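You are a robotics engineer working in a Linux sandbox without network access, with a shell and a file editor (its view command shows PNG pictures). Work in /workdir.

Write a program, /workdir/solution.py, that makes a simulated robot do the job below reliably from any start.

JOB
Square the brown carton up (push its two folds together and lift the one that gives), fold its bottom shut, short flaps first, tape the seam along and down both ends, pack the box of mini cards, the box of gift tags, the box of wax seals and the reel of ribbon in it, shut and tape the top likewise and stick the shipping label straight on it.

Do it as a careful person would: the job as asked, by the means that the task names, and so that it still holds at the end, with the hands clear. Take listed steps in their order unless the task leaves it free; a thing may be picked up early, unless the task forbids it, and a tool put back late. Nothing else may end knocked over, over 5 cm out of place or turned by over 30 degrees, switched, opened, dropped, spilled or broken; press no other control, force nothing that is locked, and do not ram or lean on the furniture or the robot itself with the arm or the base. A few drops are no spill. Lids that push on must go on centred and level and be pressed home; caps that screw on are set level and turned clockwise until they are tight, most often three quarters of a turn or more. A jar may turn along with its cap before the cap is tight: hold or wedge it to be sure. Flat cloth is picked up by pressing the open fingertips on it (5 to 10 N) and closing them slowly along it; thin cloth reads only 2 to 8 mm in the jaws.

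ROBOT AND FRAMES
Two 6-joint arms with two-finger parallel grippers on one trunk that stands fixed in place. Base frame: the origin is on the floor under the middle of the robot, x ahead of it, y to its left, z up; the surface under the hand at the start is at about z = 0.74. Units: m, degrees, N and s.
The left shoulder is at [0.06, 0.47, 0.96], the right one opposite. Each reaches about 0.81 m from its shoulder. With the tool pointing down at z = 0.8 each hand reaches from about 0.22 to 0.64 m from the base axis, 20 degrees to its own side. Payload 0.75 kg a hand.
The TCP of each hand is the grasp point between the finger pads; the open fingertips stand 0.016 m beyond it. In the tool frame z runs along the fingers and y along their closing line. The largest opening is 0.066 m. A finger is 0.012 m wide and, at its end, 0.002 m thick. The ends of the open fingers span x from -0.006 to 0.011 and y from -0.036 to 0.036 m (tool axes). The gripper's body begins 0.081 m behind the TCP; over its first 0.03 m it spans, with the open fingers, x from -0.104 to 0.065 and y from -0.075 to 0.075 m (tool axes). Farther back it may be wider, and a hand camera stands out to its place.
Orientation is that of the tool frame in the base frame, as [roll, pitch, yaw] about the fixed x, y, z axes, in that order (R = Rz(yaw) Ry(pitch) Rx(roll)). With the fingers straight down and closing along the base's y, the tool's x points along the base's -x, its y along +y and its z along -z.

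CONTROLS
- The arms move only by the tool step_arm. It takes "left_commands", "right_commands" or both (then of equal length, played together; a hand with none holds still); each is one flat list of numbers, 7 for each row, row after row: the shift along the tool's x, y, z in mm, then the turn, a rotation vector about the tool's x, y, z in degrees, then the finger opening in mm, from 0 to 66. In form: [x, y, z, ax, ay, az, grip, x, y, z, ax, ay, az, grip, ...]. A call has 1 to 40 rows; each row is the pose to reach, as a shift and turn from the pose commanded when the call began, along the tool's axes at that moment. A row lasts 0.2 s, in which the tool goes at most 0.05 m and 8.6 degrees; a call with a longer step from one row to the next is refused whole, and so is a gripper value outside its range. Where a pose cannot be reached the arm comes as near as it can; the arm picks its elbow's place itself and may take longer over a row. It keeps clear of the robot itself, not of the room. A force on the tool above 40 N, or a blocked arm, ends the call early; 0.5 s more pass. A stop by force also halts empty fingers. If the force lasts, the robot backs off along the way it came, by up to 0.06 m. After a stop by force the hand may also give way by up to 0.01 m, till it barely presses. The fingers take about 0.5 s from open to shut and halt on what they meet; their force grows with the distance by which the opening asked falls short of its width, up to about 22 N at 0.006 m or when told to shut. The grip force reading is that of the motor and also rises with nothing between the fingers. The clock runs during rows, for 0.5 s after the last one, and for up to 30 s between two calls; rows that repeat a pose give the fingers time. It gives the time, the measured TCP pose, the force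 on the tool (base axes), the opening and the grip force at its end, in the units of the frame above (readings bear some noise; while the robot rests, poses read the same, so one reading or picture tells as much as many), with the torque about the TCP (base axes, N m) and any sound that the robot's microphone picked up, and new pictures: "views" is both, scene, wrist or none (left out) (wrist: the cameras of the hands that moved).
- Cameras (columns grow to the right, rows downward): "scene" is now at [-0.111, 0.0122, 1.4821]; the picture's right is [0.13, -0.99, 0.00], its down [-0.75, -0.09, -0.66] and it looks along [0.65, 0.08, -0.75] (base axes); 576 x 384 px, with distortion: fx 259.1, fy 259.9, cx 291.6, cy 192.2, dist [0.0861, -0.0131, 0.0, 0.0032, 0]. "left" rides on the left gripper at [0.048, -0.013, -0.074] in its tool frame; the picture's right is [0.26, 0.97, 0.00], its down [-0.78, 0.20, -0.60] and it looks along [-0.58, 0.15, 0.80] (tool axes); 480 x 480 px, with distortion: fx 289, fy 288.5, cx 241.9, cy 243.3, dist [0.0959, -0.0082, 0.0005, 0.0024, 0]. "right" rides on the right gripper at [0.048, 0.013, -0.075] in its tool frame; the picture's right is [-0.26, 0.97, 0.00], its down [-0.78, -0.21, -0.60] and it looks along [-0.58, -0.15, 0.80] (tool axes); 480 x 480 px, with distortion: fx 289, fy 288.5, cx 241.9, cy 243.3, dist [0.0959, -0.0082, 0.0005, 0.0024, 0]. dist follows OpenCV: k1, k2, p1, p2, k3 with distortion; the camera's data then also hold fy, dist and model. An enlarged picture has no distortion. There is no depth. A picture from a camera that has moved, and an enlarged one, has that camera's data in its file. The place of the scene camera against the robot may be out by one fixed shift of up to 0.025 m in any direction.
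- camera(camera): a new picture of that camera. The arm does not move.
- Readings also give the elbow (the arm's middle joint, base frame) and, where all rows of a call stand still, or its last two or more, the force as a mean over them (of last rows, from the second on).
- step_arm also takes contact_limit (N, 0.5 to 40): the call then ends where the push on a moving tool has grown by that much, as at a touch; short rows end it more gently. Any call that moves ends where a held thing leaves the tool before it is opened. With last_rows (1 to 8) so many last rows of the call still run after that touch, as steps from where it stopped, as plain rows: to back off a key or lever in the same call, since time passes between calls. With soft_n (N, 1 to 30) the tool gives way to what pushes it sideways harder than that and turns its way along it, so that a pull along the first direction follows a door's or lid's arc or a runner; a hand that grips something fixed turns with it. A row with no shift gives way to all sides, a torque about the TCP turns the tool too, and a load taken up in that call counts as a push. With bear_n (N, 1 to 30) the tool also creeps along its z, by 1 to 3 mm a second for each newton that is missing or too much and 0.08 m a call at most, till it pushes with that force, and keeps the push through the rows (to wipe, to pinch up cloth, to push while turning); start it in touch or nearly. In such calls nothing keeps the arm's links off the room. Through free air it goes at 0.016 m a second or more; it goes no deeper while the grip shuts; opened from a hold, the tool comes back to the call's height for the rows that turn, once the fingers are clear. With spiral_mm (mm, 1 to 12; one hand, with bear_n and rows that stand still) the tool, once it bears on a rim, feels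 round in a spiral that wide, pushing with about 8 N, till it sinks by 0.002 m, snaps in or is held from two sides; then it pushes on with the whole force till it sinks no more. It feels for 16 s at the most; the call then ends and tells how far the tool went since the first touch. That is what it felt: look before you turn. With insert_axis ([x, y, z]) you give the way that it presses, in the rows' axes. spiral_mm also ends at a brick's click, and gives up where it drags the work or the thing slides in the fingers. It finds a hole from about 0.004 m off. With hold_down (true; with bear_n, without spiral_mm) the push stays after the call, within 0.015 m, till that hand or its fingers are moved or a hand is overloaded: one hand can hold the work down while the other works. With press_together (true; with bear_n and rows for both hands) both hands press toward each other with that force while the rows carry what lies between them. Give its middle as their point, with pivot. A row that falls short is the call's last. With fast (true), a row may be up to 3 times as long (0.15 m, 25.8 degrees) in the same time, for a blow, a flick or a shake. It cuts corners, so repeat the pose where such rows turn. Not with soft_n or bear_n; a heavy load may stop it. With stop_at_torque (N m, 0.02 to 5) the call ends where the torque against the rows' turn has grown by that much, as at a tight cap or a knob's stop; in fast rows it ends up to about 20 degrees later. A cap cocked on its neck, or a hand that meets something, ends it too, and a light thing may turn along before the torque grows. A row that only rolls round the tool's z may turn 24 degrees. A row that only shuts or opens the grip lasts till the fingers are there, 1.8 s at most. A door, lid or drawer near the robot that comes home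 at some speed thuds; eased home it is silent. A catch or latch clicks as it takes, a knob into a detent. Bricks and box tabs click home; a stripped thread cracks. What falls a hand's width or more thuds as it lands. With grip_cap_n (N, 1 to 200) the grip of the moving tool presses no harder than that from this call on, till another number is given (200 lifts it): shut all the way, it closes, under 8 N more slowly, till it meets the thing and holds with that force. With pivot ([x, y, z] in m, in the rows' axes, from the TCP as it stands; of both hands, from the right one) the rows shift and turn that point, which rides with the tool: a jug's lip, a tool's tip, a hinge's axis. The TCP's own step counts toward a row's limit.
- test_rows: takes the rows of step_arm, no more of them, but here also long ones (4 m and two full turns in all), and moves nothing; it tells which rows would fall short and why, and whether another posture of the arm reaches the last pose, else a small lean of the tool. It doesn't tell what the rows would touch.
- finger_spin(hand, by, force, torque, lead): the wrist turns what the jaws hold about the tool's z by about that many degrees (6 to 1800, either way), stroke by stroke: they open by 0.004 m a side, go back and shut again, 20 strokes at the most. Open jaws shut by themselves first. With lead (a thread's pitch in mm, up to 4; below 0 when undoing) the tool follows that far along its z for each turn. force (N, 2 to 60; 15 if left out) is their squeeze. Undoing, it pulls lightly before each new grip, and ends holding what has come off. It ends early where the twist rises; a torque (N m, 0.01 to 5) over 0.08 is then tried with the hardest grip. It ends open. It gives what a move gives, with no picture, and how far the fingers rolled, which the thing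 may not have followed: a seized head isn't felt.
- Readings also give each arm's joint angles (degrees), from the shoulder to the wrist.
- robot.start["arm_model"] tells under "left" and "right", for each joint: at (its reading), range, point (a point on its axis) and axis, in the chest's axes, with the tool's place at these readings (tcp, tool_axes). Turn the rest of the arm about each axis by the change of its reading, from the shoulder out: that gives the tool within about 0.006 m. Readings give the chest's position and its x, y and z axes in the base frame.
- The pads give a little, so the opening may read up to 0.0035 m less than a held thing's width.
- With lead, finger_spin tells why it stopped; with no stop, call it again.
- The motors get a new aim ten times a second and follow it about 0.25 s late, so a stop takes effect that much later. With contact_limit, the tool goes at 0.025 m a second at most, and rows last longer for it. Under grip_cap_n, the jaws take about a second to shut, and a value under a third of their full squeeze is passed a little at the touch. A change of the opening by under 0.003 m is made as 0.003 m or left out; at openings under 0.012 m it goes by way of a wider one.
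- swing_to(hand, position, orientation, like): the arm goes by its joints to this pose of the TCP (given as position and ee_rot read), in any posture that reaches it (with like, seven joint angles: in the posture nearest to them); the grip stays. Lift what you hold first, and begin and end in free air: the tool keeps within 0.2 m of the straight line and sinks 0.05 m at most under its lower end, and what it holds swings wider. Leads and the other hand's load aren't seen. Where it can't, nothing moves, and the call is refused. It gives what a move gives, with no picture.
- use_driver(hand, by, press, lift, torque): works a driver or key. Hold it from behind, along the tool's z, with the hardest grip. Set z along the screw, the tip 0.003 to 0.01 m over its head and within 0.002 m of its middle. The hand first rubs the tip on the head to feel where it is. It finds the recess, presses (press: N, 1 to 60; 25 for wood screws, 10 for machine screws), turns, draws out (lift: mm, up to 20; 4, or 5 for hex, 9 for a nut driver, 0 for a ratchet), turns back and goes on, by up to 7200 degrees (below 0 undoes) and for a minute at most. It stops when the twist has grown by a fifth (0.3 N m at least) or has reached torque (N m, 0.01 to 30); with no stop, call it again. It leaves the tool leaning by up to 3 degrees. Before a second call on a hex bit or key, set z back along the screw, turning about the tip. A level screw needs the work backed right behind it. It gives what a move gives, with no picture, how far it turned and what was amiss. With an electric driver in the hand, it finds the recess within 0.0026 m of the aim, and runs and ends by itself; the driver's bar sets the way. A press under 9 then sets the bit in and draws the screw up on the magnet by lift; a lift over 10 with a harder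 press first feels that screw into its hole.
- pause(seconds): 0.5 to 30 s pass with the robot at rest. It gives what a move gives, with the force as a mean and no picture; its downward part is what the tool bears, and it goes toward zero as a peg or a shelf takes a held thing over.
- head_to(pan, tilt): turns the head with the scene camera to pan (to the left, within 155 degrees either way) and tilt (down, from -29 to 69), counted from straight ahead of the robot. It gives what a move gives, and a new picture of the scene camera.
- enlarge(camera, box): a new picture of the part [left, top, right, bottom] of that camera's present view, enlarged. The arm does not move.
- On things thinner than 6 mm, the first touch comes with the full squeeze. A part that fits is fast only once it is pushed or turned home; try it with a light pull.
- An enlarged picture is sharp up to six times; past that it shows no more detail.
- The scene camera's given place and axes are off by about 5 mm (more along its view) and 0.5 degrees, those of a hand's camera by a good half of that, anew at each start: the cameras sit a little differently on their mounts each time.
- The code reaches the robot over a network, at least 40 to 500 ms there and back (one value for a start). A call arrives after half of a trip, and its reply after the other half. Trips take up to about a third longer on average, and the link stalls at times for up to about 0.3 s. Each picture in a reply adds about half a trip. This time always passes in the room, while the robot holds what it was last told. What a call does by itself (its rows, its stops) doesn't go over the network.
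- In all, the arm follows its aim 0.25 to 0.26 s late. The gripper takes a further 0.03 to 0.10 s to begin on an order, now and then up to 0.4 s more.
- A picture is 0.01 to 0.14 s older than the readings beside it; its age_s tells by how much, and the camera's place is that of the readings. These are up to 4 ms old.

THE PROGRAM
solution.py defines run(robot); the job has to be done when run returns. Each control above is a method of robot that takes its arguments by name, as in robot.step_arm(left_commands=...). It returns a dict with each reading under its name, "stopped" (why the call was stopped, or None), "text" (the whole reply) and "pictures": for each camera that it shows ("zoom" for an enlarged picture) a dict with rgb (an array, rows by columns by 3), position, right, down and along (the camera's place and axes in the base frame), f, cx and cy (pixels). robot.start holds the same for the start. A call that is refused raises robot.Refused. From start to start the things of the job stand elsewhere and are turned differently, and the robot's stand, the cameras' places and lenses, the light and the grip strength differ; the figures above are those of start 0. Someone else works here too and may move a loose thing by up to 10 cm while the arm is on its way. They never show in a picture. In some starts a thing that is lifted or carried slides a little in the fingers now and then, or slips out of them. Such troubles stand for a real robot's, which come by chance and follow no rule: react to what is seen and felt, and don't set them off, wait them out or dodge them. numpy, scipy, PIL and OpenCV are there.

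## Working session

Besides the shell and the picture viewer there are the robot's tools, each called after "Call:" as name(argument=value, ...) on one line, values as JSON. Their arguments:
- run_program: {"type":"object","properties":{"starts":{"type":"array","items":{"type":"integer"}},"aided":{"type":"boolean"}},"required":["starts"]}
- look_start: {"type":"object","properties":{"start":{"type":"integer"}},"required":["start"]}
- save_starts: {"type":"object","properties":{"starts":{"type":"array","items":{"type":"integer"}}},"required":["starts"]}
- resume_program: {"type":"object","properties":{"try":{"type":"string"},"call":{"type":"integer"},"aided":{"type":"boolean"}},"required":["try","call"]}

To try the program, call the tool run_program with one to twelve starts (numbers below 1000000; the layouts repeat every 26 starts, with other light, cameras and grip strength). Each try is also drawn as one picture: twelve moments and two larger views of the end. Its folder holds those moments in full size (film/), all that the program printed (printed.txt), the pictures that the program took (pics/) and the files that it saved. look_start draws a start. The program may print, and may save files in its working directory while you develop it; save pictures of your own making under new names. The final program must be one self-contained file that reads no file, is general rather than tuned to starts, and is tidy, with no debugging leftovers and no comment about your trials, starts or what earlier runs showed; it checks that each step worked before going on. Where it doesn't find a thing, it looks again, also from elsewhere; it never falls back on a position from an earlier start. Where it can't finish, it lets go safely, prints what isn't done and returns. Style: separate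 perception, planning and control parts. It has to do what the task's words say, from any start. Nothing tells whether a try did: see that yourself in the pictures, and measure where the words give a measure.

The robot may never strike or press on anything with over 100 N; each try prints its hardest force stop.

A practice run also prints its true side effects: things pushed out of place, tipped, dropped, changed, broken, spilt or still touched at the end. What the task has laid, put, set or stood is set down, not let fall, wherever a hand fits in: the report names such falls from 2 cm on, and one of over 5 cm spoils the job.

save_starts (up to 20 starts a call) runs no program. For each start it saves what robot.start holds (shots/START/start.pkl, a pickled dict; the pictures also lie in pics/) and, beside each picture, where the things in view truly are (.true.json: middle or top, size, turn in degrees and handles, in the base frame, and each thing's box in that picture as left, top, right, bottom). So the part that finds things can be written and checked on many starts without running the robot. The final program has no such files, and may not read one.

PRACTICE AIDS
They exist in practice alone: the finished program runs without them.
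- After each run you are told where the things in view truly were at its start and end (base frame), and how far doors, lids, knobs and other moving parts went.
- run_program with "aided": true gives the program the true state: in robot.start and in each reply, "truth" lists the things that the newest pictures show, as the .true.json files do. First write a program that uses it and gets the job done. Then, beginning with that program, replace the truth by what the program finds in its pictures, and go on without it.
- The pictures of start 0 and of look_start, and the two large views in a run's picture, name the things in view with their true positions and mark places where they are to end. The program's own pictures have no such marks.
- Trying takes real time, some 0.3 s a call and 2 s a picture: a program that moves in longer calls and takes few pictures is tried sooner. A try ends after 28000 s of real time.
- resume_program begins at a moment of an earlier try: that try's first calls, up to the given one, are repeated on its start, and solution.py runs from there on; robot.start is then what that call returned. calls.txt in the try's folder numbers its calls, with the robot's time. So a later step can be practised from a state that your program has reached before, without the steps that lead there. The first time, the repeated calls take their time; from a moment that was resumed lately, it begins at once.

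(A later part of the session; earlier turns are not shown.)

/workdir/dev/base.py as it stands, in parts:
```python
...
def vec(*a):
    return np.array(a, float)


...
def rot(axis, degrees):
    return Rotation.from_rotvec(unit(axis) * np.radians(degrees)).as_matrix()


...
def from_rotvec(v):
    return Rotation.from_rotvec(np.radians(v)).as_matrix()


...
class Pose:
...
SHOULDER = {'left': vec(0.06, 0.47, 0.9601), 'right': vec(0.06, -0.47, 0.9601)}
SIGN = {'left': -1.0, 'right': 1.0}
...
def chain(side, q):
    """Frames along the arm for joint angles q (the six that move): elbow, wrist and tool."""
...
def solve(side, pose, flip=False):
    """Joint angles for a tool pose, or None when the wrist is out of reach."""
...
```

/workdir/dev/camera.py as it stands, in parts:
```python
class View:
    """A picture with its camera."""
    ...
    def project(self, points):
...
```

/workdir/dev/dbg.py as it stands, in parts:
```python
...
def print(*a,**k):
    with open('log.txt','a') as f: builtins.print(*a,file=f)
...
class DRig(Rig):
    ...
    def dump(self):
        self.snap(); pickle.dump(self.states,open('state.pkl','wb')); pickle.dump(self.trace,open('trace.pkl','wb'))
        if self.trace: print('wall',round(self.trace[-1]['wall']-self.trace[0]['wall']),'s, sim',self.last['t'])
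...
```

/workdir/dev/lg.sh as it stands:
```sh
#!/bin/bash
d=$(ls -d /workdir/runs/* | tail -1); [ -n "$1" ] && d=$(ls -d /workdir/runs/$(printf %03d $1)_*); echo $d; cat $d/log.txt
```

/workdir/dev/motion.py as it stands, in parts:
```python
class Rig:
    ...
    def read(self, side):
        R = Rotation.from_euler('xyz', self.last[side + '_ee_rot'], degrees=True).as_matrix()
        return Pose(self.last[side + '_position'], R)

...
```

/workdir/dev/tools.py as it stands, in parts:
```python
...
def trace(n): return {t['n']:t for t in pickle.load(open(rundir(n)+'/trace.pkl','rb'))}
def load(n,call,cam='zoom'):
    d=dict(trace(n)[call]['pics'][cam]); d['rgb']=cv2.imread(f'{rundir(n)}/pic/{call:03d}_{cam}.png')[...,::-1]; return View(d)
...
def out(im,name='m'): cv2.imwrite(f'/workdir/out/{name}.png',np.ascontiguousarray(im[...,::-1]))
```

Call:
run_program(starts=[1,2,3,4], aided=true)

```text
start 1: the program ran to its end; ended at 82 s after 30 calls; force stops 0; side effects: none; picture: runs/029_start1/film.png
truly, at the start (base frame, m): brown carton middle [0.387, -0.173, 0.741], turned -99.0 degrees; box of mini cards middle [0.333, 0.106, 0.757], turned -104.0 degrees; brown carton inside top [0.343, -0.166, 0.813], turned -99.0 degrees; box of gift tags middle [0.486, 0.183, 0.754], turned 73.0 degrees; box of wax seals middle [0.543, 0.057, 0.755], turned 40.0 degrees; reel of ribbon middle [0.389, 0.003, 0.754], turned 98.0 degrees; shipping label middle [0.75, -0.328, 0.815], turned -80.0 degrees; brown carton back wall middle [0.365, -0.311, 0.75], turned to 178.0 degrees (shut 90.0, open 0.0); brown carton left wall middle [0.391, -0.143, 0.747], turned to 2.0 degrees (shut 90.0, open 0.0); brown carton left bottom flap middle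 [0.31, -0.131, 0.747], turned to 0.0 degrees (shut 90.0, open 0.0); brown carton front bottom flap middle [0.302, -0.16, 0.741], turned to 0.0 degrees (shut 90.0, open 0.0); brown carton back bottom flap middle [0.281, -0.298, 0.75], turned to 0.0 degrees (shut 90.0, open 0.0); brown carton left top flap middle [0.472, -0.156, 0.747], turned to 0.0 degrees (shut 90.0, open 0.0); brown carton front top flap middle [0.471, -0.186, 0.741], turned to 0.0 degrees (shut 90.0, open 0.0); brown carton back top flap middle [0.45, -0.324, 0.75], turned to 0.0 degrees (shut 90.0, open 0.0); blue tape gun middle [0.433, -0.503, 0.769], turned 9.0 degrees
truly, at the end (base frame, m): box of mini cards middle [0.333, 0.106, 0.757], turned -104.0 degrees; brown carton inside top [0.343, -0.166, 0.813], turned -99.0 degrees; box of gift tags middle [0.486, 0.183, 0.754], turned 73.0 degrees; box of wax seals middle [0.543, 0.057, 0.755], turned 40.0 degrees; reel of ribbon middle [0.389, 0.003, 0.754], turned 98.0 degrees; shipping label middle [0.75, -0.328, 0.815], turned -80.0 degrees; brown carton left bottom flap middle [0.31, -0.131, 0.747], turned to 0.0 degrees (shut 90.0, open 0.0); pack of tissue paper middle [0.535, 0.35, 0.748], turned 2.0 degrees; brown carton left wall middle [0.391, -0.143, 0.747], turned to 2.0 degrees (shut 90.0, open 0.0); brown carton front bottom flap middle [0.302, -0.16, 0.741], turned to 0.0 degrees (shut 90.0, open 0.0); brown carton left top flap middle [0.472, -0.156, 0.747], turned to 0.0 degrees (shut 90.0, open 0.0); brown carton front top flap middle [0.471, -0.186, 0.741], turned to 0.0 degrees (shut 90.0, open 0.0); brown carton back bottom flap middle [0.281, -0.298, 0.75], turned to 0.0 degrees (shut 90.0, open 0.0); brown carton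 back wall middle [0.365, -0.311, 0.75], turned to 178.0 degrees (shut 90.0, open 0.0); brown carton back top flap middle [0.45, -0.324, 0.75], turned to 0.0 degrees (shut 90.0, open 0.0); pack of envelopes middle [0.81, 0.325, 0.765], turned -84.0 degrees
truly, parts that move: brown carton back wall turns from 90 (shut) to 0 (open) degrees: 178 at the start, 178 to 178 on the way, 178 at the end; brown carton left wall turns from 90 (shut) to 0 (open) degrees: 2 at the start, 2 to 2 on the way, 2 at the end; brown carton left bottom flap turns from 90 (shut) to 0 (open) degrees: 0 at the start, 0 to 0 on the way, 0 at the end; brown carton front bottom flap turns from 90 (shut) to 0 (open) degrees: 0 at the start, 0 to 0 on the way, 0 at the end; brown carton back bottom flap turns from 90 (shut) to 0 (open) degrees: 0 at the start, 0 to 0 on the way, 0 at the end; brown carton left top flap turns from 90 (shut) to 0 (open) degrees: 0 at the start, 0 to 0 on the way, 0 at the end; brown carton front top flap turns from 90 (shut) to 0 (open) degrees: 0 at the start, 0 to 0 on the way, 0 at the end; brown carton back top flap turns from 90 (shut) to 0 (open) degrees: 0 at the start, 0 to 0 on the way, 0 at the end

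start 2: the program ran to its end; ended at 65 s after 30 calls; force stops 0; side effects: none; picture: runs/029_start2/film.png
truly, at the start (base frame, m): brown carton middle [0.431, -0.012, 0.741], turned -78.0 degrees; box of mini cards middle [0.506, 0.183, 0.757], turned 76.0 degrees; brown carton inside top [0.387, -0.021, 0.813], turned -78.0 degrees; box of gift tags middle [0.63, 0.075, 0.754], turned 83.0 degrees; box of wax seals middle [0.334, 0.332, 0.755], turned 154.0 degrees; reel of ribbon middle [0.564, 0.314, 0.754], turned -2.0 degrees; shipping label middle [0.729, -0.285, 0.815], turned -64.0 degrees; brown carton back bottom flap middle [0.377, -0.167, 0.75], turned to 0.0 degrees (shut 90.0, open 0.0); brown carton back wall middle [0.461, -0.148, 0.75], turned to 178.0 degrees (shut 90.0, open 0.0); brown carton front bottom flap middle [0.347, -0.03, 0.741], turned to 0.0 degrees (shut 90.0, open 0.0); brown carton back top flap middle [0.544, -0.13, 0.75], turned to 0.0 degrees (shut 90.0, open 0.0); brown carton left bottom flap middle [0.344, 0.0, 0.747], turned to 0.0 degrees (shut 90.0, open 0.0); blue tape gun middle [0.466, -0.328, 0.769], turned 13.0 degrees; brown carton left wall middle [0.424, 0.018, 0.747], turned to 2.0 degrees (shut 90.0, open 0.0); brown carton front top flap middle [0.514, 0.007, 0.741], turned to 0.0 degrees (shut 90.0, open 0.0); brown carton left top flap middle [0.504, 0.035, 0.747], turned to 0.0 degrees (shut 90.0, open 0.0)
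truly, at the end (base frame, m): brown carton middle [0.431, -0.012, 0.741], turned -78.0 degrees; box of mini cards middle [0.506, 0.183, 0.757], turned 76.0 degrees; brown carton inside top [0.387, -0.021, 0.813], turned -78.0 degrees; box of gift tags middle [0.63, 0.075, 0.754], turned 83.0 degrees; box of wax seals middle [0.334, 0.332, 0.755], turned 154.0 degrees; reel of ribbon middle [0.564, 0.314, 0.754], turned -2.0 degrees; shipping label middle [0.729, -0.285, 0.815], turned -64.0 degrees; brown carton left bottom flap middle [0.344, 0.0, 0.747], turned to 0.0 degrees (shut 90.0, open 0.0); brown carton front bottom flap middle [0.347, -0.03, 0.741], turned to 0.0 degrees (shut 90.0, open 0.0); brown carton left wall middle [0.424, 0.018, 0.747], turned to 2.0 degrees (shut 90.0, open 0.0); brown carton left top flap middle [0.504, 0.035, 0.747], turned to 0.0 degrees (shut 90.0, open 0.0); brown carton back bottom flap middle [0.377, -0.167, 0.75], turned to 0.0 degrees (shut 90.0, open 0.0); brown carton front top flap middle [0.514, 0.007, 0.741], turned to 0.0 degrees (shut 90.0, open 0.0); brown carton back wall middle [0.461, -0.148, 0.75], turned to 178.0 degrees (shut 90.0, open 0.0); pack of tissue paper middle [0.535, 0.45, 0.748], turned 2.0 degrees; brown carton back top flap middle [0.544, -0.13, 0.75], turned to 0.0 degrees (shut 90.0, open 0.0)
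truly, parts that move: brown carton back bottom flap turns from 90 (shut) to 0 (open) degrees: 0 at the start, 0 to 0 on the way, 0 at the end; brown carton back wall turns from 90 (shut) to 0 (open) degrees: 178 at the start, 178 to 178 on the way, 178 at the end; brown carton front bottom flap turns from 90 (shut) to 0 (open) degrees: 0 at the start, 0 to 0 on the way, 0 at the end; brown carton back top flap turns from 90 (shut) to 0 (open) degrees: 0 at the start, 0 to 0 on the way, 0 at the end; brown carton left bottom flap turns from 90 (shut) to 0 (open) degrees: 0 at the start, 0 to 0 on the way, 0 at the end; brown carton left wall turns from 90 (shut) to 0 (open) degrees: 2 at the start, 2 to 2 on the way, 2 at the end; brown carton front top flap turns from 90 (shut) to 0 (open) degrees: 0 at the start, 0 to 0 on the way, 0 at the end; brown carton left top flap turns from 90 (shut) to 0 (open) degrees: 0 at the start, 0 to 0 on the way, 0 at the end

start 3: the program ran to its end; ended at 70 s after 30 calls; force stops 0; side effects: none; picture: runs/029_start3/film.png
truly, at the start (base frame, m): brown carton middle [0.387, -0.062, 0.741], turned -58.0 degrees; box of mini cards middle [0.629, -0.114, 0.757], turned -97.0 degrees; brown carton inside top [0.349, -0.086, 0.813], turned -58.0 degrees; box of gift tags middle [0.316, 0.132, 0.754], turned -93.0 degrees; box of wax seals middle [0.459, 0.201, 0.755], turned -14.0 degrees; reel of ribbon middle [0.507, 0.106, 0.754], turned 3.0 degrees; shipping label middle [0.685, -0.349, 0.815], turned -103.0 degrees; brown carton back bottom flap middle [0.389, -0.226, 0.75], turned to 0.0 degrees (shut 90.0, open 0.0); brown carton back wall middle [0.462, -0.18, 0.75], turned to 178.0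 degrees (shut 90.0, open 0.0); brown carton front bottom flap middle [0.315, -0.108, 0.741], turned to 0.0 degrees (shut 90.0, open 0.0); brown carton left top flap middle [0.44, 0.007, 0.747], turned to 0.0 degrees (shut 90.0, open 0.0); brown carton left wall middle [0.371, -0.037, 0.747], turned to 2.0 degrees (shut 90.0, open 0.0); brown carton left bottom flap middle [0.302, -0.08, 0.747], turned to 0.0 degrees (shut 90.0, open 0.0); brown carton front top flap middle [0.459, -0.016, 0.741], turned to 0.0 degrees (shut 90.0, open 0.0); brown carton back top flap middle [0.534, -0.135, 0.75], turned to 0.0 degrees (shut 90.0, open 0.0); pack of tissue paper middle [0.535, 0.35, 0.748], turned 2.0 degrees
truly, at the end (base frame, m): box of mini cards middle [0.629, -0.114, 0.757], turned -97.0 degrees; brown carton inside top [0.349, -0.086, 0.813], turned -58.0 degrees; box of gift tags middle [0.316, 0.132, 0.754], turned -93.0 degrees; box of wax seals middle [0.459, 0.201, 0.755], turned -14.0 degrees; reel of ribbon middle [0.507, 0.106, 0.754], turned 3.0 degrees; shipping label middle [0.685, -0.349, 0.815], turned -103.0 degrees; brown carton left top flap middle [0.44, 0.007, 0.747], turned to 0.0 degrees (shut 90.0, open 0.0); brown carton left wall middle [0.371, -0.037, 0.747], turned to 2.0 degrees (shut 90.0, open 0.0); brown carton front top flap middle [0.459, -0.016, 0.741], turned to 0.0 degrees (shut 90.0, open 0.0); brown carton left bottom flap middle [0.302, -0.08, 0.747], turned to 0.0 degrees (shut 90.0, open 0.0); brown carton front bottom flap middle [0.315, -0.108, 0.741], turned to 0.0 degrees (shut 90.0, open 0.0); pack of tissue paper middle [0.535, 0.35, 0.748], turned 2.0 degrees; brown carton back wall middle [0.462, -0.18, 0.75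], turned to 178.0 degrees (shut 90.0, open 0.0); brown carton back top flap middle [0.534, -0.135, 0.75], turned to 0.0 degrees (shut 90.0, open 0.0); brown carton back bottom flap middle [0.389, -0.226, 0.75], turned to 0.0 degrees (shut 90.0, open 0.0)
truly, parts that move: brown carton back bottom flap turns from 90 (shut) to 0 (open) degrees: 0 at the start, 0 to 0 on the way, 0 at the end; brown carton back wall turns from 90 (shut) to 0 (open) degrees: 178 at the start, 178 to 178 on the way, 178 at the end; brown carton front bottom flap turns from 90 (shut) to 0 (open) degrees: 0 at the start, 0 to 0 on the way, 0 at the end; brown carton left top flap turns from 90 (shut) to 0 (open) degrees: 0 at the start, 0 to 0 on the way, 0 at the end; brown carton left wall turns from 90 (shut) to 0 (open) degrees: 2 at the start, 2 to 2 on the way, 2 at the end; brown carton left bottom flap turns from 90 (shut) to 0 (open) degrees: 0 at the start, 0 to 0 on the way, 0 at the end; brown carton front top flap turns from 90 (shut) to 0 (open) degrees: 0 at the start, 0 to 0 on the way, 0 at the end; brown carton back top flap turns from 90 (shut) to 0 (open) degrees: 0 at the start, 0 to 0 on the way, 0 at the end

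start 4: the program ran to its end; ended at 71 s after 30 calls; force stops 0; side effects: none; picture: runs/029_start4/film.png
truly, at the start (base frame, m): brown carton middle [0.36, -0.062, 0.741], turned -78.0 degrees; box of mini cards middle [0.35, 0.122, 0.757], turned -110.0 degrees; brown carton inside top [0.317, -0.072, 0.813], turned -78.0 degrees; box of gift tags middle [0.534, 0.011, 0.754], turned -109.0 degrees; box of wax seals middle [0.411, 0.257, 0.755], turned -23.0 degrees; reel of ribbon middle [0.468, 0.152, 0.754], turned 36.0 degrees; shipping label middle [0.605, -0.26, 0.815], turned -87.0 degrees; brown carton back wall middle [0.39, -0.199, 0.75], turned to 178.0 degrees (shut 90.0, open 0.0); brown carton back bottom flap middle [0.307, -0.217, 0.75], turned to 0.0 degrees (shut 90.0, open 0.0); brown carton left wall middle [0.354, -0.033, 0.747], turned to 2.0 degrees (shut 90.0, open 0.0); brown carton front bottom flap middle [0.277, -0.081, 0.741], turned to 0.0 degrees (shut 90.0, open 0.0); brown carton left bottom flap middle [0.273, -0.051, 0.747], turned to 0.0 degrees (shut 90.0, open 0.0); brown carton back top flap middle [0.474, -0.181, 0.75], turned to 0.0 degrees (shut 90.0, open 0.0); brown carton left top flap middle [0.434, -0.015, 0.747], turned to 0.0 degrees (shut 90.0, open 0.0); brown carton front top flap middle [0.443, -0.044, 0.741], turned to 0.0 degrees (shut 90.0, open 0.0); label feeder middle [0.638, -0.258, 0.777], turned -87.0 degrees
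truly, at the end (base frame, m): brown carton middle [0.36, -0.062, 0.741], turned -78.0 degrees; box of mini cards middle [0.35, 0.122, 0.757], turned -110.0 degrees; brown carton inside top [0.317, -0.072, 0.813], turned -78.0 degrees; box of gift tags middle [0.534, 0.011, 0.754], turned -109.0 degrees; box of wax seals middle [0.411, 0.257, 0.755], turned -23.0 degrees; reel of ribbon middle [0.468, 0.152, 0.754], turned 36.0 degrees; shipping label middle [0.605, -0.26, 0.815], turned -87.0 degrees; brown carton left bottom flap middle [0.273, -0.051, 0.747], turned to 0.0 degrees (shut 90.0, open 0.0); brown carton left wall middle [0.354, -0.033, 0.747], turned to 2.0 degrees (shut 90.0, open 0.0); brown carton front bottom flap middle [0.277, -0.081, 0.741], turned to 0.0 degrees (shut 90.0, open 0.0); brown carton left top flap middle [0.434, -0.015, 0.747], turned to 0.0 degrees (shut 90.0, open 0.0); brown carton front top flap middle [0.443, -0.044, 0.741], turned to 0.0 degrees (shut 90.0, open 0.0); pack of tissue paper middle [0.535, 0.4, 0.748], turned 2.0 degrees; brown carton back wall middle [0.39, -0.199, 0.75], turned to 178.0 degrees (shut 90.0, open 0.0); brown carton back bottom flap middle [0.307, -0.217, 0.75], turned to 0.0 degrees (shut 90.0, open 0.0); brown carton back top flap middle [0.474, -0.181, 0.75], turned to 0.0 degrees (shut 90.0, open 0.0)
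truly, parts that move: brown carton back wall turns from 90 (shut) to 0 (open) degrees: 178 at the start, 178 to 178 on the way, 178 at the end; brown carton back bottom flap turns from 90 (shut) to 0 (open) degrees: 0 at the start, 0 to 0 on the way, 0 at the end; brown carton left wall turns from 90 (shut) to 0 (open) degrees: 2 at the start, 2 to 2 on the way, 2 at the end; brown carton front bottom flap turns from 90 (shut) to 0 (open) degrees: 0 at the start, 0 to 0 on the way, 0 at the end; brown carton left bottom flap turns from 90 (shut) to 0 (open) degrees: 0 at the start, 0 to 0 on the way, 0 at the end; brown carton back top flap turns from 90 (shut) to 0 (open) degrees: 0 at the start, 0 to 0 on the way, 0 at the end; brown carton left top flap turns from 90 (shut) to 0 (open) degrees: 0 at the start, 0 to 0 on the way, 0 at the end; brown carton front top flap turns from 90 (shut) to 0 (open) degrees: 0 at the start, 0 to 0 on the way, 0 at the end
```

```bash
cd /workdir; for n in 29 30 31 32; do dev/lg.sh $n; done
```

```text
/workdir/runs/029_start1 /workdir/runs/029_start2 /workdir/runs/029_start3 /workdir/runs/029_start4
wall 120 s, sim 71.1


cat: /workdir/runs/029_start1: Is a directory
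cat: /workdir/runs/029_start2: Is a directory
cat: /workdir/runs/029_start3: Is a directory
ls: cannot access '/workdir/runs/030_*': No such file or directory
cat: /log.txt: No such file or directory
ls: cannot access '/workdir/runs/031_*': No such file or directory
cat: /log.txt: No such file or directory
ls: cannot access '/workdir/runs/032_*': No such file or directory
cat: /log.txt: No such file or directory
```

```bash
cd /workdir; cat > dev/lg.sh <<'E'
#!/bin/bash
n=$(ls /workdir/runs | tail -1 | cut -c1-3); [ -n "$1" ] && n=$(printf %03d $1)
for d in /workdir/runs/${n}_start${2:-*}; do echo "== $d"; cat $d/log.txt; done
E
cat > /tmp/cal.py <<'E'
exec(open('/workdir/dev/tools.py').read())
from scipy.optimize import least_squares
rows=[]; pn=[]
for d in sorted(glob.glob('/workdir/runs/029_*')):
    tr=pickle.load(open(d+'/trace.pkl','rb')); st=pickle.load(open(d+'/state.pkl','rb'))
    print(d,round(tr[0]['wall']%1000),round(tr[-1]['wall']%1000))
    prev={}
    for t in tr:
        r=t['reply']
        for s in SHOULDER:
            cmd=Pose(*st[t['n']]['cmd'][s]); qc=solve(s,cmd); qr=np.delete(np.array(r[s+'_joint angles']),2)
            T=Pose(r[s+'_position'],Rotation.from_euler('xyz',r[s+'_ee_rot'],degrees=True).as_matrix()); qr2=solve(s,T)
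            if s in prev and qc is not None and qr2 is not None: rows.append(dict(d=d[-1],s=s,qc=qc,qr=qr2,prev=prev[s],e=T.p-cmd.p,F=r[s+'_force']))
            prev[s]=(qc,qr2)
            if s in t.get('pics',{}): pn.append((d,t['n'],s,T,qr2,t['pics'][s],r['truth']))
pickle.dump((rows,pn),open('/tmp/cal.pkl','wb'))
for r in rows[:44:2]: print(r['s'][0],r['qc'].round(),(r['qc']-r['prev'][0]).round(1),(r['qr']-r['qc']).round(2),(1000*r['e']).round())
print([ (t['name'],t.get('box'),t.get('camera'),t.get('boxes')) for t in pn[0][-1]][:6])
E
python3 /tmp/cal.py
```

```text
/workdir/runs/029_start1 162 295
/workdir/runs/029_start2 165 275
/workdir/runs/029_start3 167 285
/workdir/runs/029_start4 166 286
l [ 51.  28.  74.  35.  46. -32.] [-10.7   3.9  19.6  34.5 -56.5 -93.2] [ 0.02 -0.94  0.85  0.09  0.1  -0.1 ] [-3.  3.  4.]
l [ 53.  47.  38.  16.  64. -40.] [  2.6  18.7 -36.1 -18.6  18.   -8.1] [-0.15 -0.81  1.26  0.02 -0.62  0.43] [1. 2. 2.]
l [ 53.  48.  31.  15.  69. -38.] [ 0.   1.4 -6.4 -0.6  4.9  1.5] [-0.11 -1.22  1.86  0.16 -0.78 -0.13] [-1.  2.  3.]
l [ 53.  47.  35.  16.  66. -39.] [ 0.  -0.8  3.5  0.3 -2.6 -0.8] [-0.12 -0.19 -0.7  -0.15  0.47  0.45] [1. 1. 6.]
l [ 52.  50.  29.  16.  69. -39.] [-0.8  3.2 -6.   0.1  3.   0. ] [ 0.1  -1.32  2.03 -0.13 -0.78  0.18] [-2.  2.  2.]
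l [50. 49. 44. -4. 78. 56.] [ -2.1  -1.7  15.3 -19.5   8.5  95.2] [ 0.22  0.03 -0.66  0.28  0.43 -0.37] [-2. -3.  3.]
l [ 54.  31.  84.  11.  56. -76.] [   3.2  -17.4   39.8   14.5  -22.3 -132.4] [-0.15  1.61 -0.29  0.1  -0.05 -0.08] [  0.   1. -13.]
l [ 56.  28.  75.   7.  44. -43.] [  2.3  -2.8  -8.7  -4.3 -11.6  33.3] [-0.05  1.51  1.17  0.2  -0.06 -0.24] [ -3.   4. -24.]
l [ 48.  48.  41.   4.  60. -17.] [ -7.9  19.9 -33.9  -2.3  15.8  26.3] [ 0.24 -0.33  0.08  0.15  0.24 -0.16] [-3. -1.  3.]
l [ 48.  49.  37.   4.  64. -16.] [ 0.   0.4 -4.5 -0.2  4.1  0.3] [ 0.1  -0.23  0.02  0.23  0.21 -0.31] [-2. -1.  2.]
l [ 48.  48.  39.   4.  62. -17.] [ 0.  -0.3  2.4  0.1 -2.1 -0.2] [ 0.08  0.08 -0.9   0.09  0.69 -0.13] [-1. -1.  4.]
l [ 47.  51.  34.   4.  64. -17.] [-0.7  3.  -5.6  0.3  2.7 -0.6] [ 0.22 -0.33  0.17 -0.18  0.29  0.21] [-2. -0.  2.]
l [43. 37. 69. -4. 50. -2.] [ -3.9 -14.1  35.5  -8.5 -14.4  15.6] [ 0.38  2.61 -1.22  0.47  0.58 -0.  ] [ -3.  -4. -20.]
l [62. 23. 99. -6. 43. 53.] [ 18.4 -13.9  30.   -2.3  -6.9  54.2] [ 0.07  1.59 -0.66  0.07  0.21  0.03] [ -0.  -1. -10.]
l [   9.   -5.  126.   50.   40. -103.] [ -52.6  -28.2   26.9   56.4   -3.1 -155.8] [-0.    0.17  1.27  1.47 -0.11 -0.84] [-5. -1. -7.]
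l [ 14.   3. 108.  -1.  35. -31.] [  4.5   7.6 -17.6 -51.5  -5.2  71.8] [-0.48 -0.48  0.51  1.79  0.07 -1.44] [-3.  1.  0.]
l [ 15.  10. 100.   4.  57. -50.] [  1.3   6.8  -8.7   5.2  21.8 -18.7] [-0.68 -0.76  0.95  1.24 -0.41 -0.87] [-3.  2.  1.]
l [ 15.   9.  97.   4.  60. -50.] [ 0.  -1.1 -2.5 -0.1  3.6  0.3] [-0.53  0.37  1.24  1.43 -0.55 -1.05] [-4.  1. -9.]
l [ 15.   9.  98.   4.  58. -50.] [ 0.   0.5  1.3  0.1 -1.8 -0.1] [-0.48 -0.21  0.    1.2   0.13 -0.91] [-0.  0.  2.]
l [ 15.  11.  96.   4.  59. -50.] [-0.4  1.7 -2.4  0.1  0.7 -0.4] [-0.14 -0.65  1.15  1.12 -0.47 -0.59] [-4. -1. -1.]
l [ 28.  -1. 129.   6.  42.  13.] [ 13.8 -12.1  32.6   2.2 -17.5  63.7] [-0.23  0.52 -0.22  0.71  0.33 -0.73] [-0. -0. -2.]
l [  5. -27. 157.  70.  24. -85.] [-22.9 -25.8  28.3  64.  -17.5 -98.1] [ 0.05  1.12 -0.51  1.67  0.49 -1.17] [ 3. -3. -0.]
[('box of mini cards', None, None, None), ('brown carton inside', None, None, None), ('box of gift tags', None, None, None), ('box of wax seals', None, None, None), ('reel of ribbon', None, None, None), ('shipping label', None, None, None)]
```

```bash
cd /workdir; ls runs/029_start1 runs/029_start1/pics | head -30; python3 - <<'E'
import pickle
exec(open('/workdir/dev/tools.py').read())
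rows,pn=pickle.load(open('/tmp/cal.pkl','rb'))
for t in pn[0][-1][:12]: print(str(t)[:260])
E
```

```text
runs/029_start1:
calls.txt
film
film.png
log.txt
pic
pics
printed.txt
solution.py
state.pkl
trace.pkl

runs/029_start1/pics:
000_left.json
000_left.png
000_right.json
000_right.png
000_scene.json
000_scene.png
002_left.json
002_left.png
002_right.json
002_right.png
009_left.json
009_left.png
009_right.json
009_right.png
013_left.json
013_left.png
013_right.json
{'name': 'box of mini cards', 'centre': [0.333, 0.106, 0.757], 'size': [0.095, 0.056, 0.034], 'yaw': -104.0, 'tilt': 0, 'foot_top_z': [0.74, 0.774]}
{'name': 'brown carton inside', 'top': [0.343, -0.166, 0.813], 'size': [0.188, 0.128], 'yaw': -99.0}
{'name': 'box of gift tags', 'centre': [0.486, 0.183, 0.754], 'size': [0.085, 0.046, 0.028], 'yaw': 73.0, 'tilt': 0, 'foot_top_z': [0.74, 0.768]}
{'name': 'box of wax seals', 'centre': [0.543, 0.057, 0.755], 'size': [0.06, 0.05, 0.03], 'yaw': 40.0, 'tilt': 0, 'foot_top_z': [0.74, 0.77]}
{'name': 'reel of ribbon', 'centre': [0.389, 0.003, 0.754], 'size': [0.054, 0.054, 0.028], 'yaw': 98.0, 'tilt': 0, 'foot_top_z': [0.74, 0.768]}
{'name': 'shipping label', 'centre': [0.75, -0.328, 0.815], 'size': [0.06, 0.1, 0.0], 'yaw': -80.0, 'tilt': 0, 'foot_top_z': [0.814, 0.816]}
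{'name': 'brown carton back wall', 'centre': [0.365, -0.311, 0.75], 'moves': 'turns', 'axis': [-0.99, 0.15, 0.0], 'pivot': [0.35, -0.41, 0.748], 'now': 178.0, 'shut_open': [90.0, 0.0]}
{'name': 'brown carton back top flap', 'centre': [0.45, -0.324, 0.75], 'handles': [[0.477, -0.329, 0.75]], 'moves': 'turns', 'axis': [0.15, 0.99, 0.0], 'pivot': [0.415, -0.319, 0.75], 'now': 0.0, 'shut_open': [90.0, 0.0]}
{'name': 'brown carton back bottom flap', 'centre': [0.281, -0.298, 0.75], 'handles': [[0.249, -0.326, 0.75]], 'moves': 'turns', 'axis': [-0.15, -0.99, 0.0], 'pivot': [0.316, -0.304, 0.75], 'now': 0.0, 'shut_open': [90.0, 0.0]}
{'name': 'brown carton front top flap', 'centre': [0.471, -0.186, 0.741], 'handles': [[0.498, -0.19, 0.741]], 'moves': 'turns', 'axis': [-0.15, -0.99, 0.0], 'pivot': [0.436, -0.181, 0.741], 'now': 0.0, 'shut_open': [90.0, 0.0]}
{'name': 'brown carton left wall', 'centre': [0.391, -0.143, 0.747], 'moves': 'turns', 'axis': [-0.99, 0.15, 0.0], 'pivot': [0.381, -0.213, 0.748], 'now': 2.0, 'shut_open': [90.0, 0.0]}
{'name': 'brown carton left top flap', 'centre': [0.472, -0.156, 0.747], 'handles': [[0.499, -0.16, 0.747]], 'moves': 'turns', 'axis': [0.15, 0.99, -0.03], 'pivot': [0.437, -0.15, 0.747], 'now': 0.0, 'shut_open': [90.0, 0.0]}
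```

```bash
cd /workdir; cat > /tmp/fit.py <<'E'
exec(open('/workdir/dev/tools.py').read())
from scipy.optimize import least_squares
def loads(side,q):
    s=SIGN[side]; e,w,T=chain(side,q); S=SHOULDER[side]
    pts=[(0.79,S+0.68*(e-S),1),(0.74,e+0.62*(w-e),2),(0.75,w+0.11*T.R[:,2],4)]
    R1=rot(Z,s*q[0]); R3=R1@rot(Y,q[1]+q[2]); R4=R3@rot(Z,s*q[3])
    ax=[(S,s*Z),(S,R1[:,1]),(e,R1[:,1]),(w,s*R3[:,2]),(w,R4[:,1]),(w,s*T.R[:,2])]
    return np.array([sum(np.cross(p-o,-9.81*m*Z)@a for m,p,k in pts if k>=j or (k==4 and j<5)) for j,(o,a) in enumerate(ax)])
data=[]
for d in sorted(glob.glob('/workdir/runs/029_*')):
    tr=pickle.load(open(d+'/trace.pkl','rb')); st=pickle.load(open(d+'/state.pkl','rb'))
    for s in SHOULDER:
        Q=[];obs=[]
        for t in tr:
            rows=t['args'].get(s+'_commands'); c0=Pose(*st[t['n']-1]['cmd'][s])
            if rows:
                for r in np.reshape(rows,(-1,7)):
                    q=solve(s,c0@Pose(r[:3]/1000,from_rotvec(r[3:6]))); Q.append(q if q is not None else Q[-1])
            r=t['reply']; T=Pose(r[s+'_position'],Rotation.from_euler('xyz',r[s+'_ee_rot'],degrees=True).as_matrix())
            if Q: obs.append((len(Q)-1,solve(s,T),T.p))
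        Q=np.array(Q); data.append((d[-1],s,Q,np.array([loads(s,q) for q in Q]),obs))
pickle.dump(data,open('/tmp/servo.pkl','wb'))
def sim(Q,L,p,j):
    f0,f1,b=p; x=Q[0,j]; o=[]
    for q,l in zip(Q[:,j],L[:,j]):
        f=f0+f1*abs(l); x=min(max(x,q+b*l-f),q+b*l+f); o.append(x)
    return np.array(o)
for j in range(6):
    def res(p,D): return np.concatenate([sim(Q,L,p,j)[[o[0] for o in obs]]-[o[1][j] for o in obs] for _,s,Q,L,obs in D])
    r=least_squares(res,[0.5,0.05,0.0],args=(data,),loss='soft_l1',f_scale=0.2)
    print(j,r.x.round(3),'rms',np.std(r.fun).round(2),'raw',np.std(res([0,0,0],data)).round(2),'Lmax',max(np.abs(d[3][:,j]).max() for d in data).round(1))
    print('   ',' | '.join('%s %.2f'%((x:=least_squares(res,r.x+0.01,args=([D],),loss='soft_l1',f_scale=0.2)).x.round(2),np.std(x.fun)) for D in data))
E
python3 /tmp/fit.py
```

```text
0 [-0.014  0.05   0.   ] rms 0.24 raw 0.24 Lmax 0.0
    [-0.02  0.06  0.01] 0.28 | [0.1  0.06 0.01] 0.15 | [0.09 0.06 0.01] 0.14 | [-0.02  0.06  0.01] 0.19 | [0.12 0.06 0.01] 0.33 | [0.16 0.06 0.01] 0.17 | [-0.08  0.06  0.01] 0.28 | [-0.15  0.06  0.01] 0.19
1 [0.598 0.071 0.081] rms 0.3 raw 0.93 Lmax 9.5
    [0.65 0.07 0.06] 0.38 | [0.5  0.11 0.09] 0.24 | [0.33 0.1  0.09] 0.20 | [0.47 0.07 0.07] 0.31 | [0.29 0.14 0.08] 0.23 | [0.62 0.04 0.08] 0.26 | [0.78 0.03 0.09] 0.19 | [0.68 0.08 0.08] 0.27
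2 [ 0.518 -0.014  0.016] rms 0.39 raw 0.59 Lmax 4.1
    [-0.54  0.37  0.05] 0.55 | [-1.03  0.45  0.02] 0.37 | [ 2.3  -0.52  0.02] 0.15 | [ 0.69 -0.08  0.04] 0.35 | [0.18 0.06 0.01] 0.29 | [ 1.32 -0.26 -0.01] 0.33 | [ 2.37 -0.55  0.01] 0.36 | [0.33 0.03 0.02] 0.39
3 [ 0.255 -0.721 -0.281] rms 0.61 raw 0.62 Lmax 0.4
    [ 0.02 -0.05  0.05] 0.57 | [ 0.45 -1.39 -1.08] 0.35 | [ 0.14  0.53 -0.72] 0.67 | [ 0.01 -0.5   0.52] 0.61 | [ 0.9  -3.18 -2.05] 0.72 | [ 0.51 -2.25 -2.  ] 0.32 | [ 0.35 -0.62  0.16] 0.44 | [-0.01  0.13  0.65] 0.51
4 [0.142 0.227 0.488] rms 0.33 raw 0.4 Lmax 0.6
    [0.12 0.32 0.28] 0.35 | [0.22 0.16 0.13] 0.19 | [0.12 0.38 0.75] 0.19 | [ 0.28 -0.23  0.08] 0.31 | [-0.01  0.61  0.78] 0.36 | [ 0.13 -0.01  0.97] 0.24 | [0.09 0.92 1.15] 0.30 | [ 0.28 -0.11 -0.44] 0.35
5 [-0.161  0.05   0.   ] rms 0.52 raw 0.52 Lmax 0.0
    [-0.2   0.06  0.01] 0.51 | [0.03 0.06 0.01] 0.33 | [-0.17  0.06  0.01] 0.52 | [-0.18  0.06  0.01] 0.58 | [-0.21  0.06  0.01] 0.66 | [-0.14  0.06  0.01] 0.44 | [-0.3   0.06  0.01] 0.48 | [-0.28  0.06  0.01] 0.45
```

```bash
cd /workdir; cat > /tmp/ov.py <<'E'
exec(open('/workdir/dev/tools.py').read())
rows,pn=pickle.load(open('/tmp/cal.pkl','rb'))
def model(truth):
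    T={t['name']:t for t in truth}; S=[]
    for n,t in T.items():
        if 'foot_top_z' in t and not n.startswith(('brown','reel','blue','label feeder')):
            P=Pose(vec(*t['centre'][:2],t['foot_top_z'][1]),rot(Z,t['yaw'])); a,b=t['size'][0]/2,t['size'][1]/2
            c=P@np.array([[a,b,0],[-a,b,0],[-a,-b,0],[a,-b,0]]); S+=[(c[i],c[(i+1)%4]) for i in range(4)]
    if 'brown carton' in T:
        t=T['brown carton']; P=Pose(vec(*t['centre'][:2],0.75),rot(Z,t['yaw']))
        c=P@np.array([[0.24,0.12,0],[-0.1,0.12,0],[-0.1,-0.12,0],[0.24,-0.12,0]]); S+=[(c[i],c[(i+1)%4]) for i in range(4)]
    return S
if __name__=='__main__':
    ims=[]
    for d,n,s,T,q,p,truth in pn[:12]:
        p=dict(p); p['rgb']=cv2.imread(f'{d}/pic/{n:03d}_{s}.png')[...,::-1]; v=View(p); im=v.rgb.copy()
        for a,b in model(truth):
            P=np.linspace(a,b,8)
            if ((P-v.pose.p)@v.pose.R[:,2]).min()>0.05: cv2.polylines(im,[v.project(P).astype(np.int32)],False,(0,255,0),1)
        ims.append(cv2.resize(im,(380,380)))
    out(np.vstack([np.hstack(ims[i:i+4]) for i in (0,4,8)]))
E
python3 /tmp/ov.py
```

```text
(no output)
```

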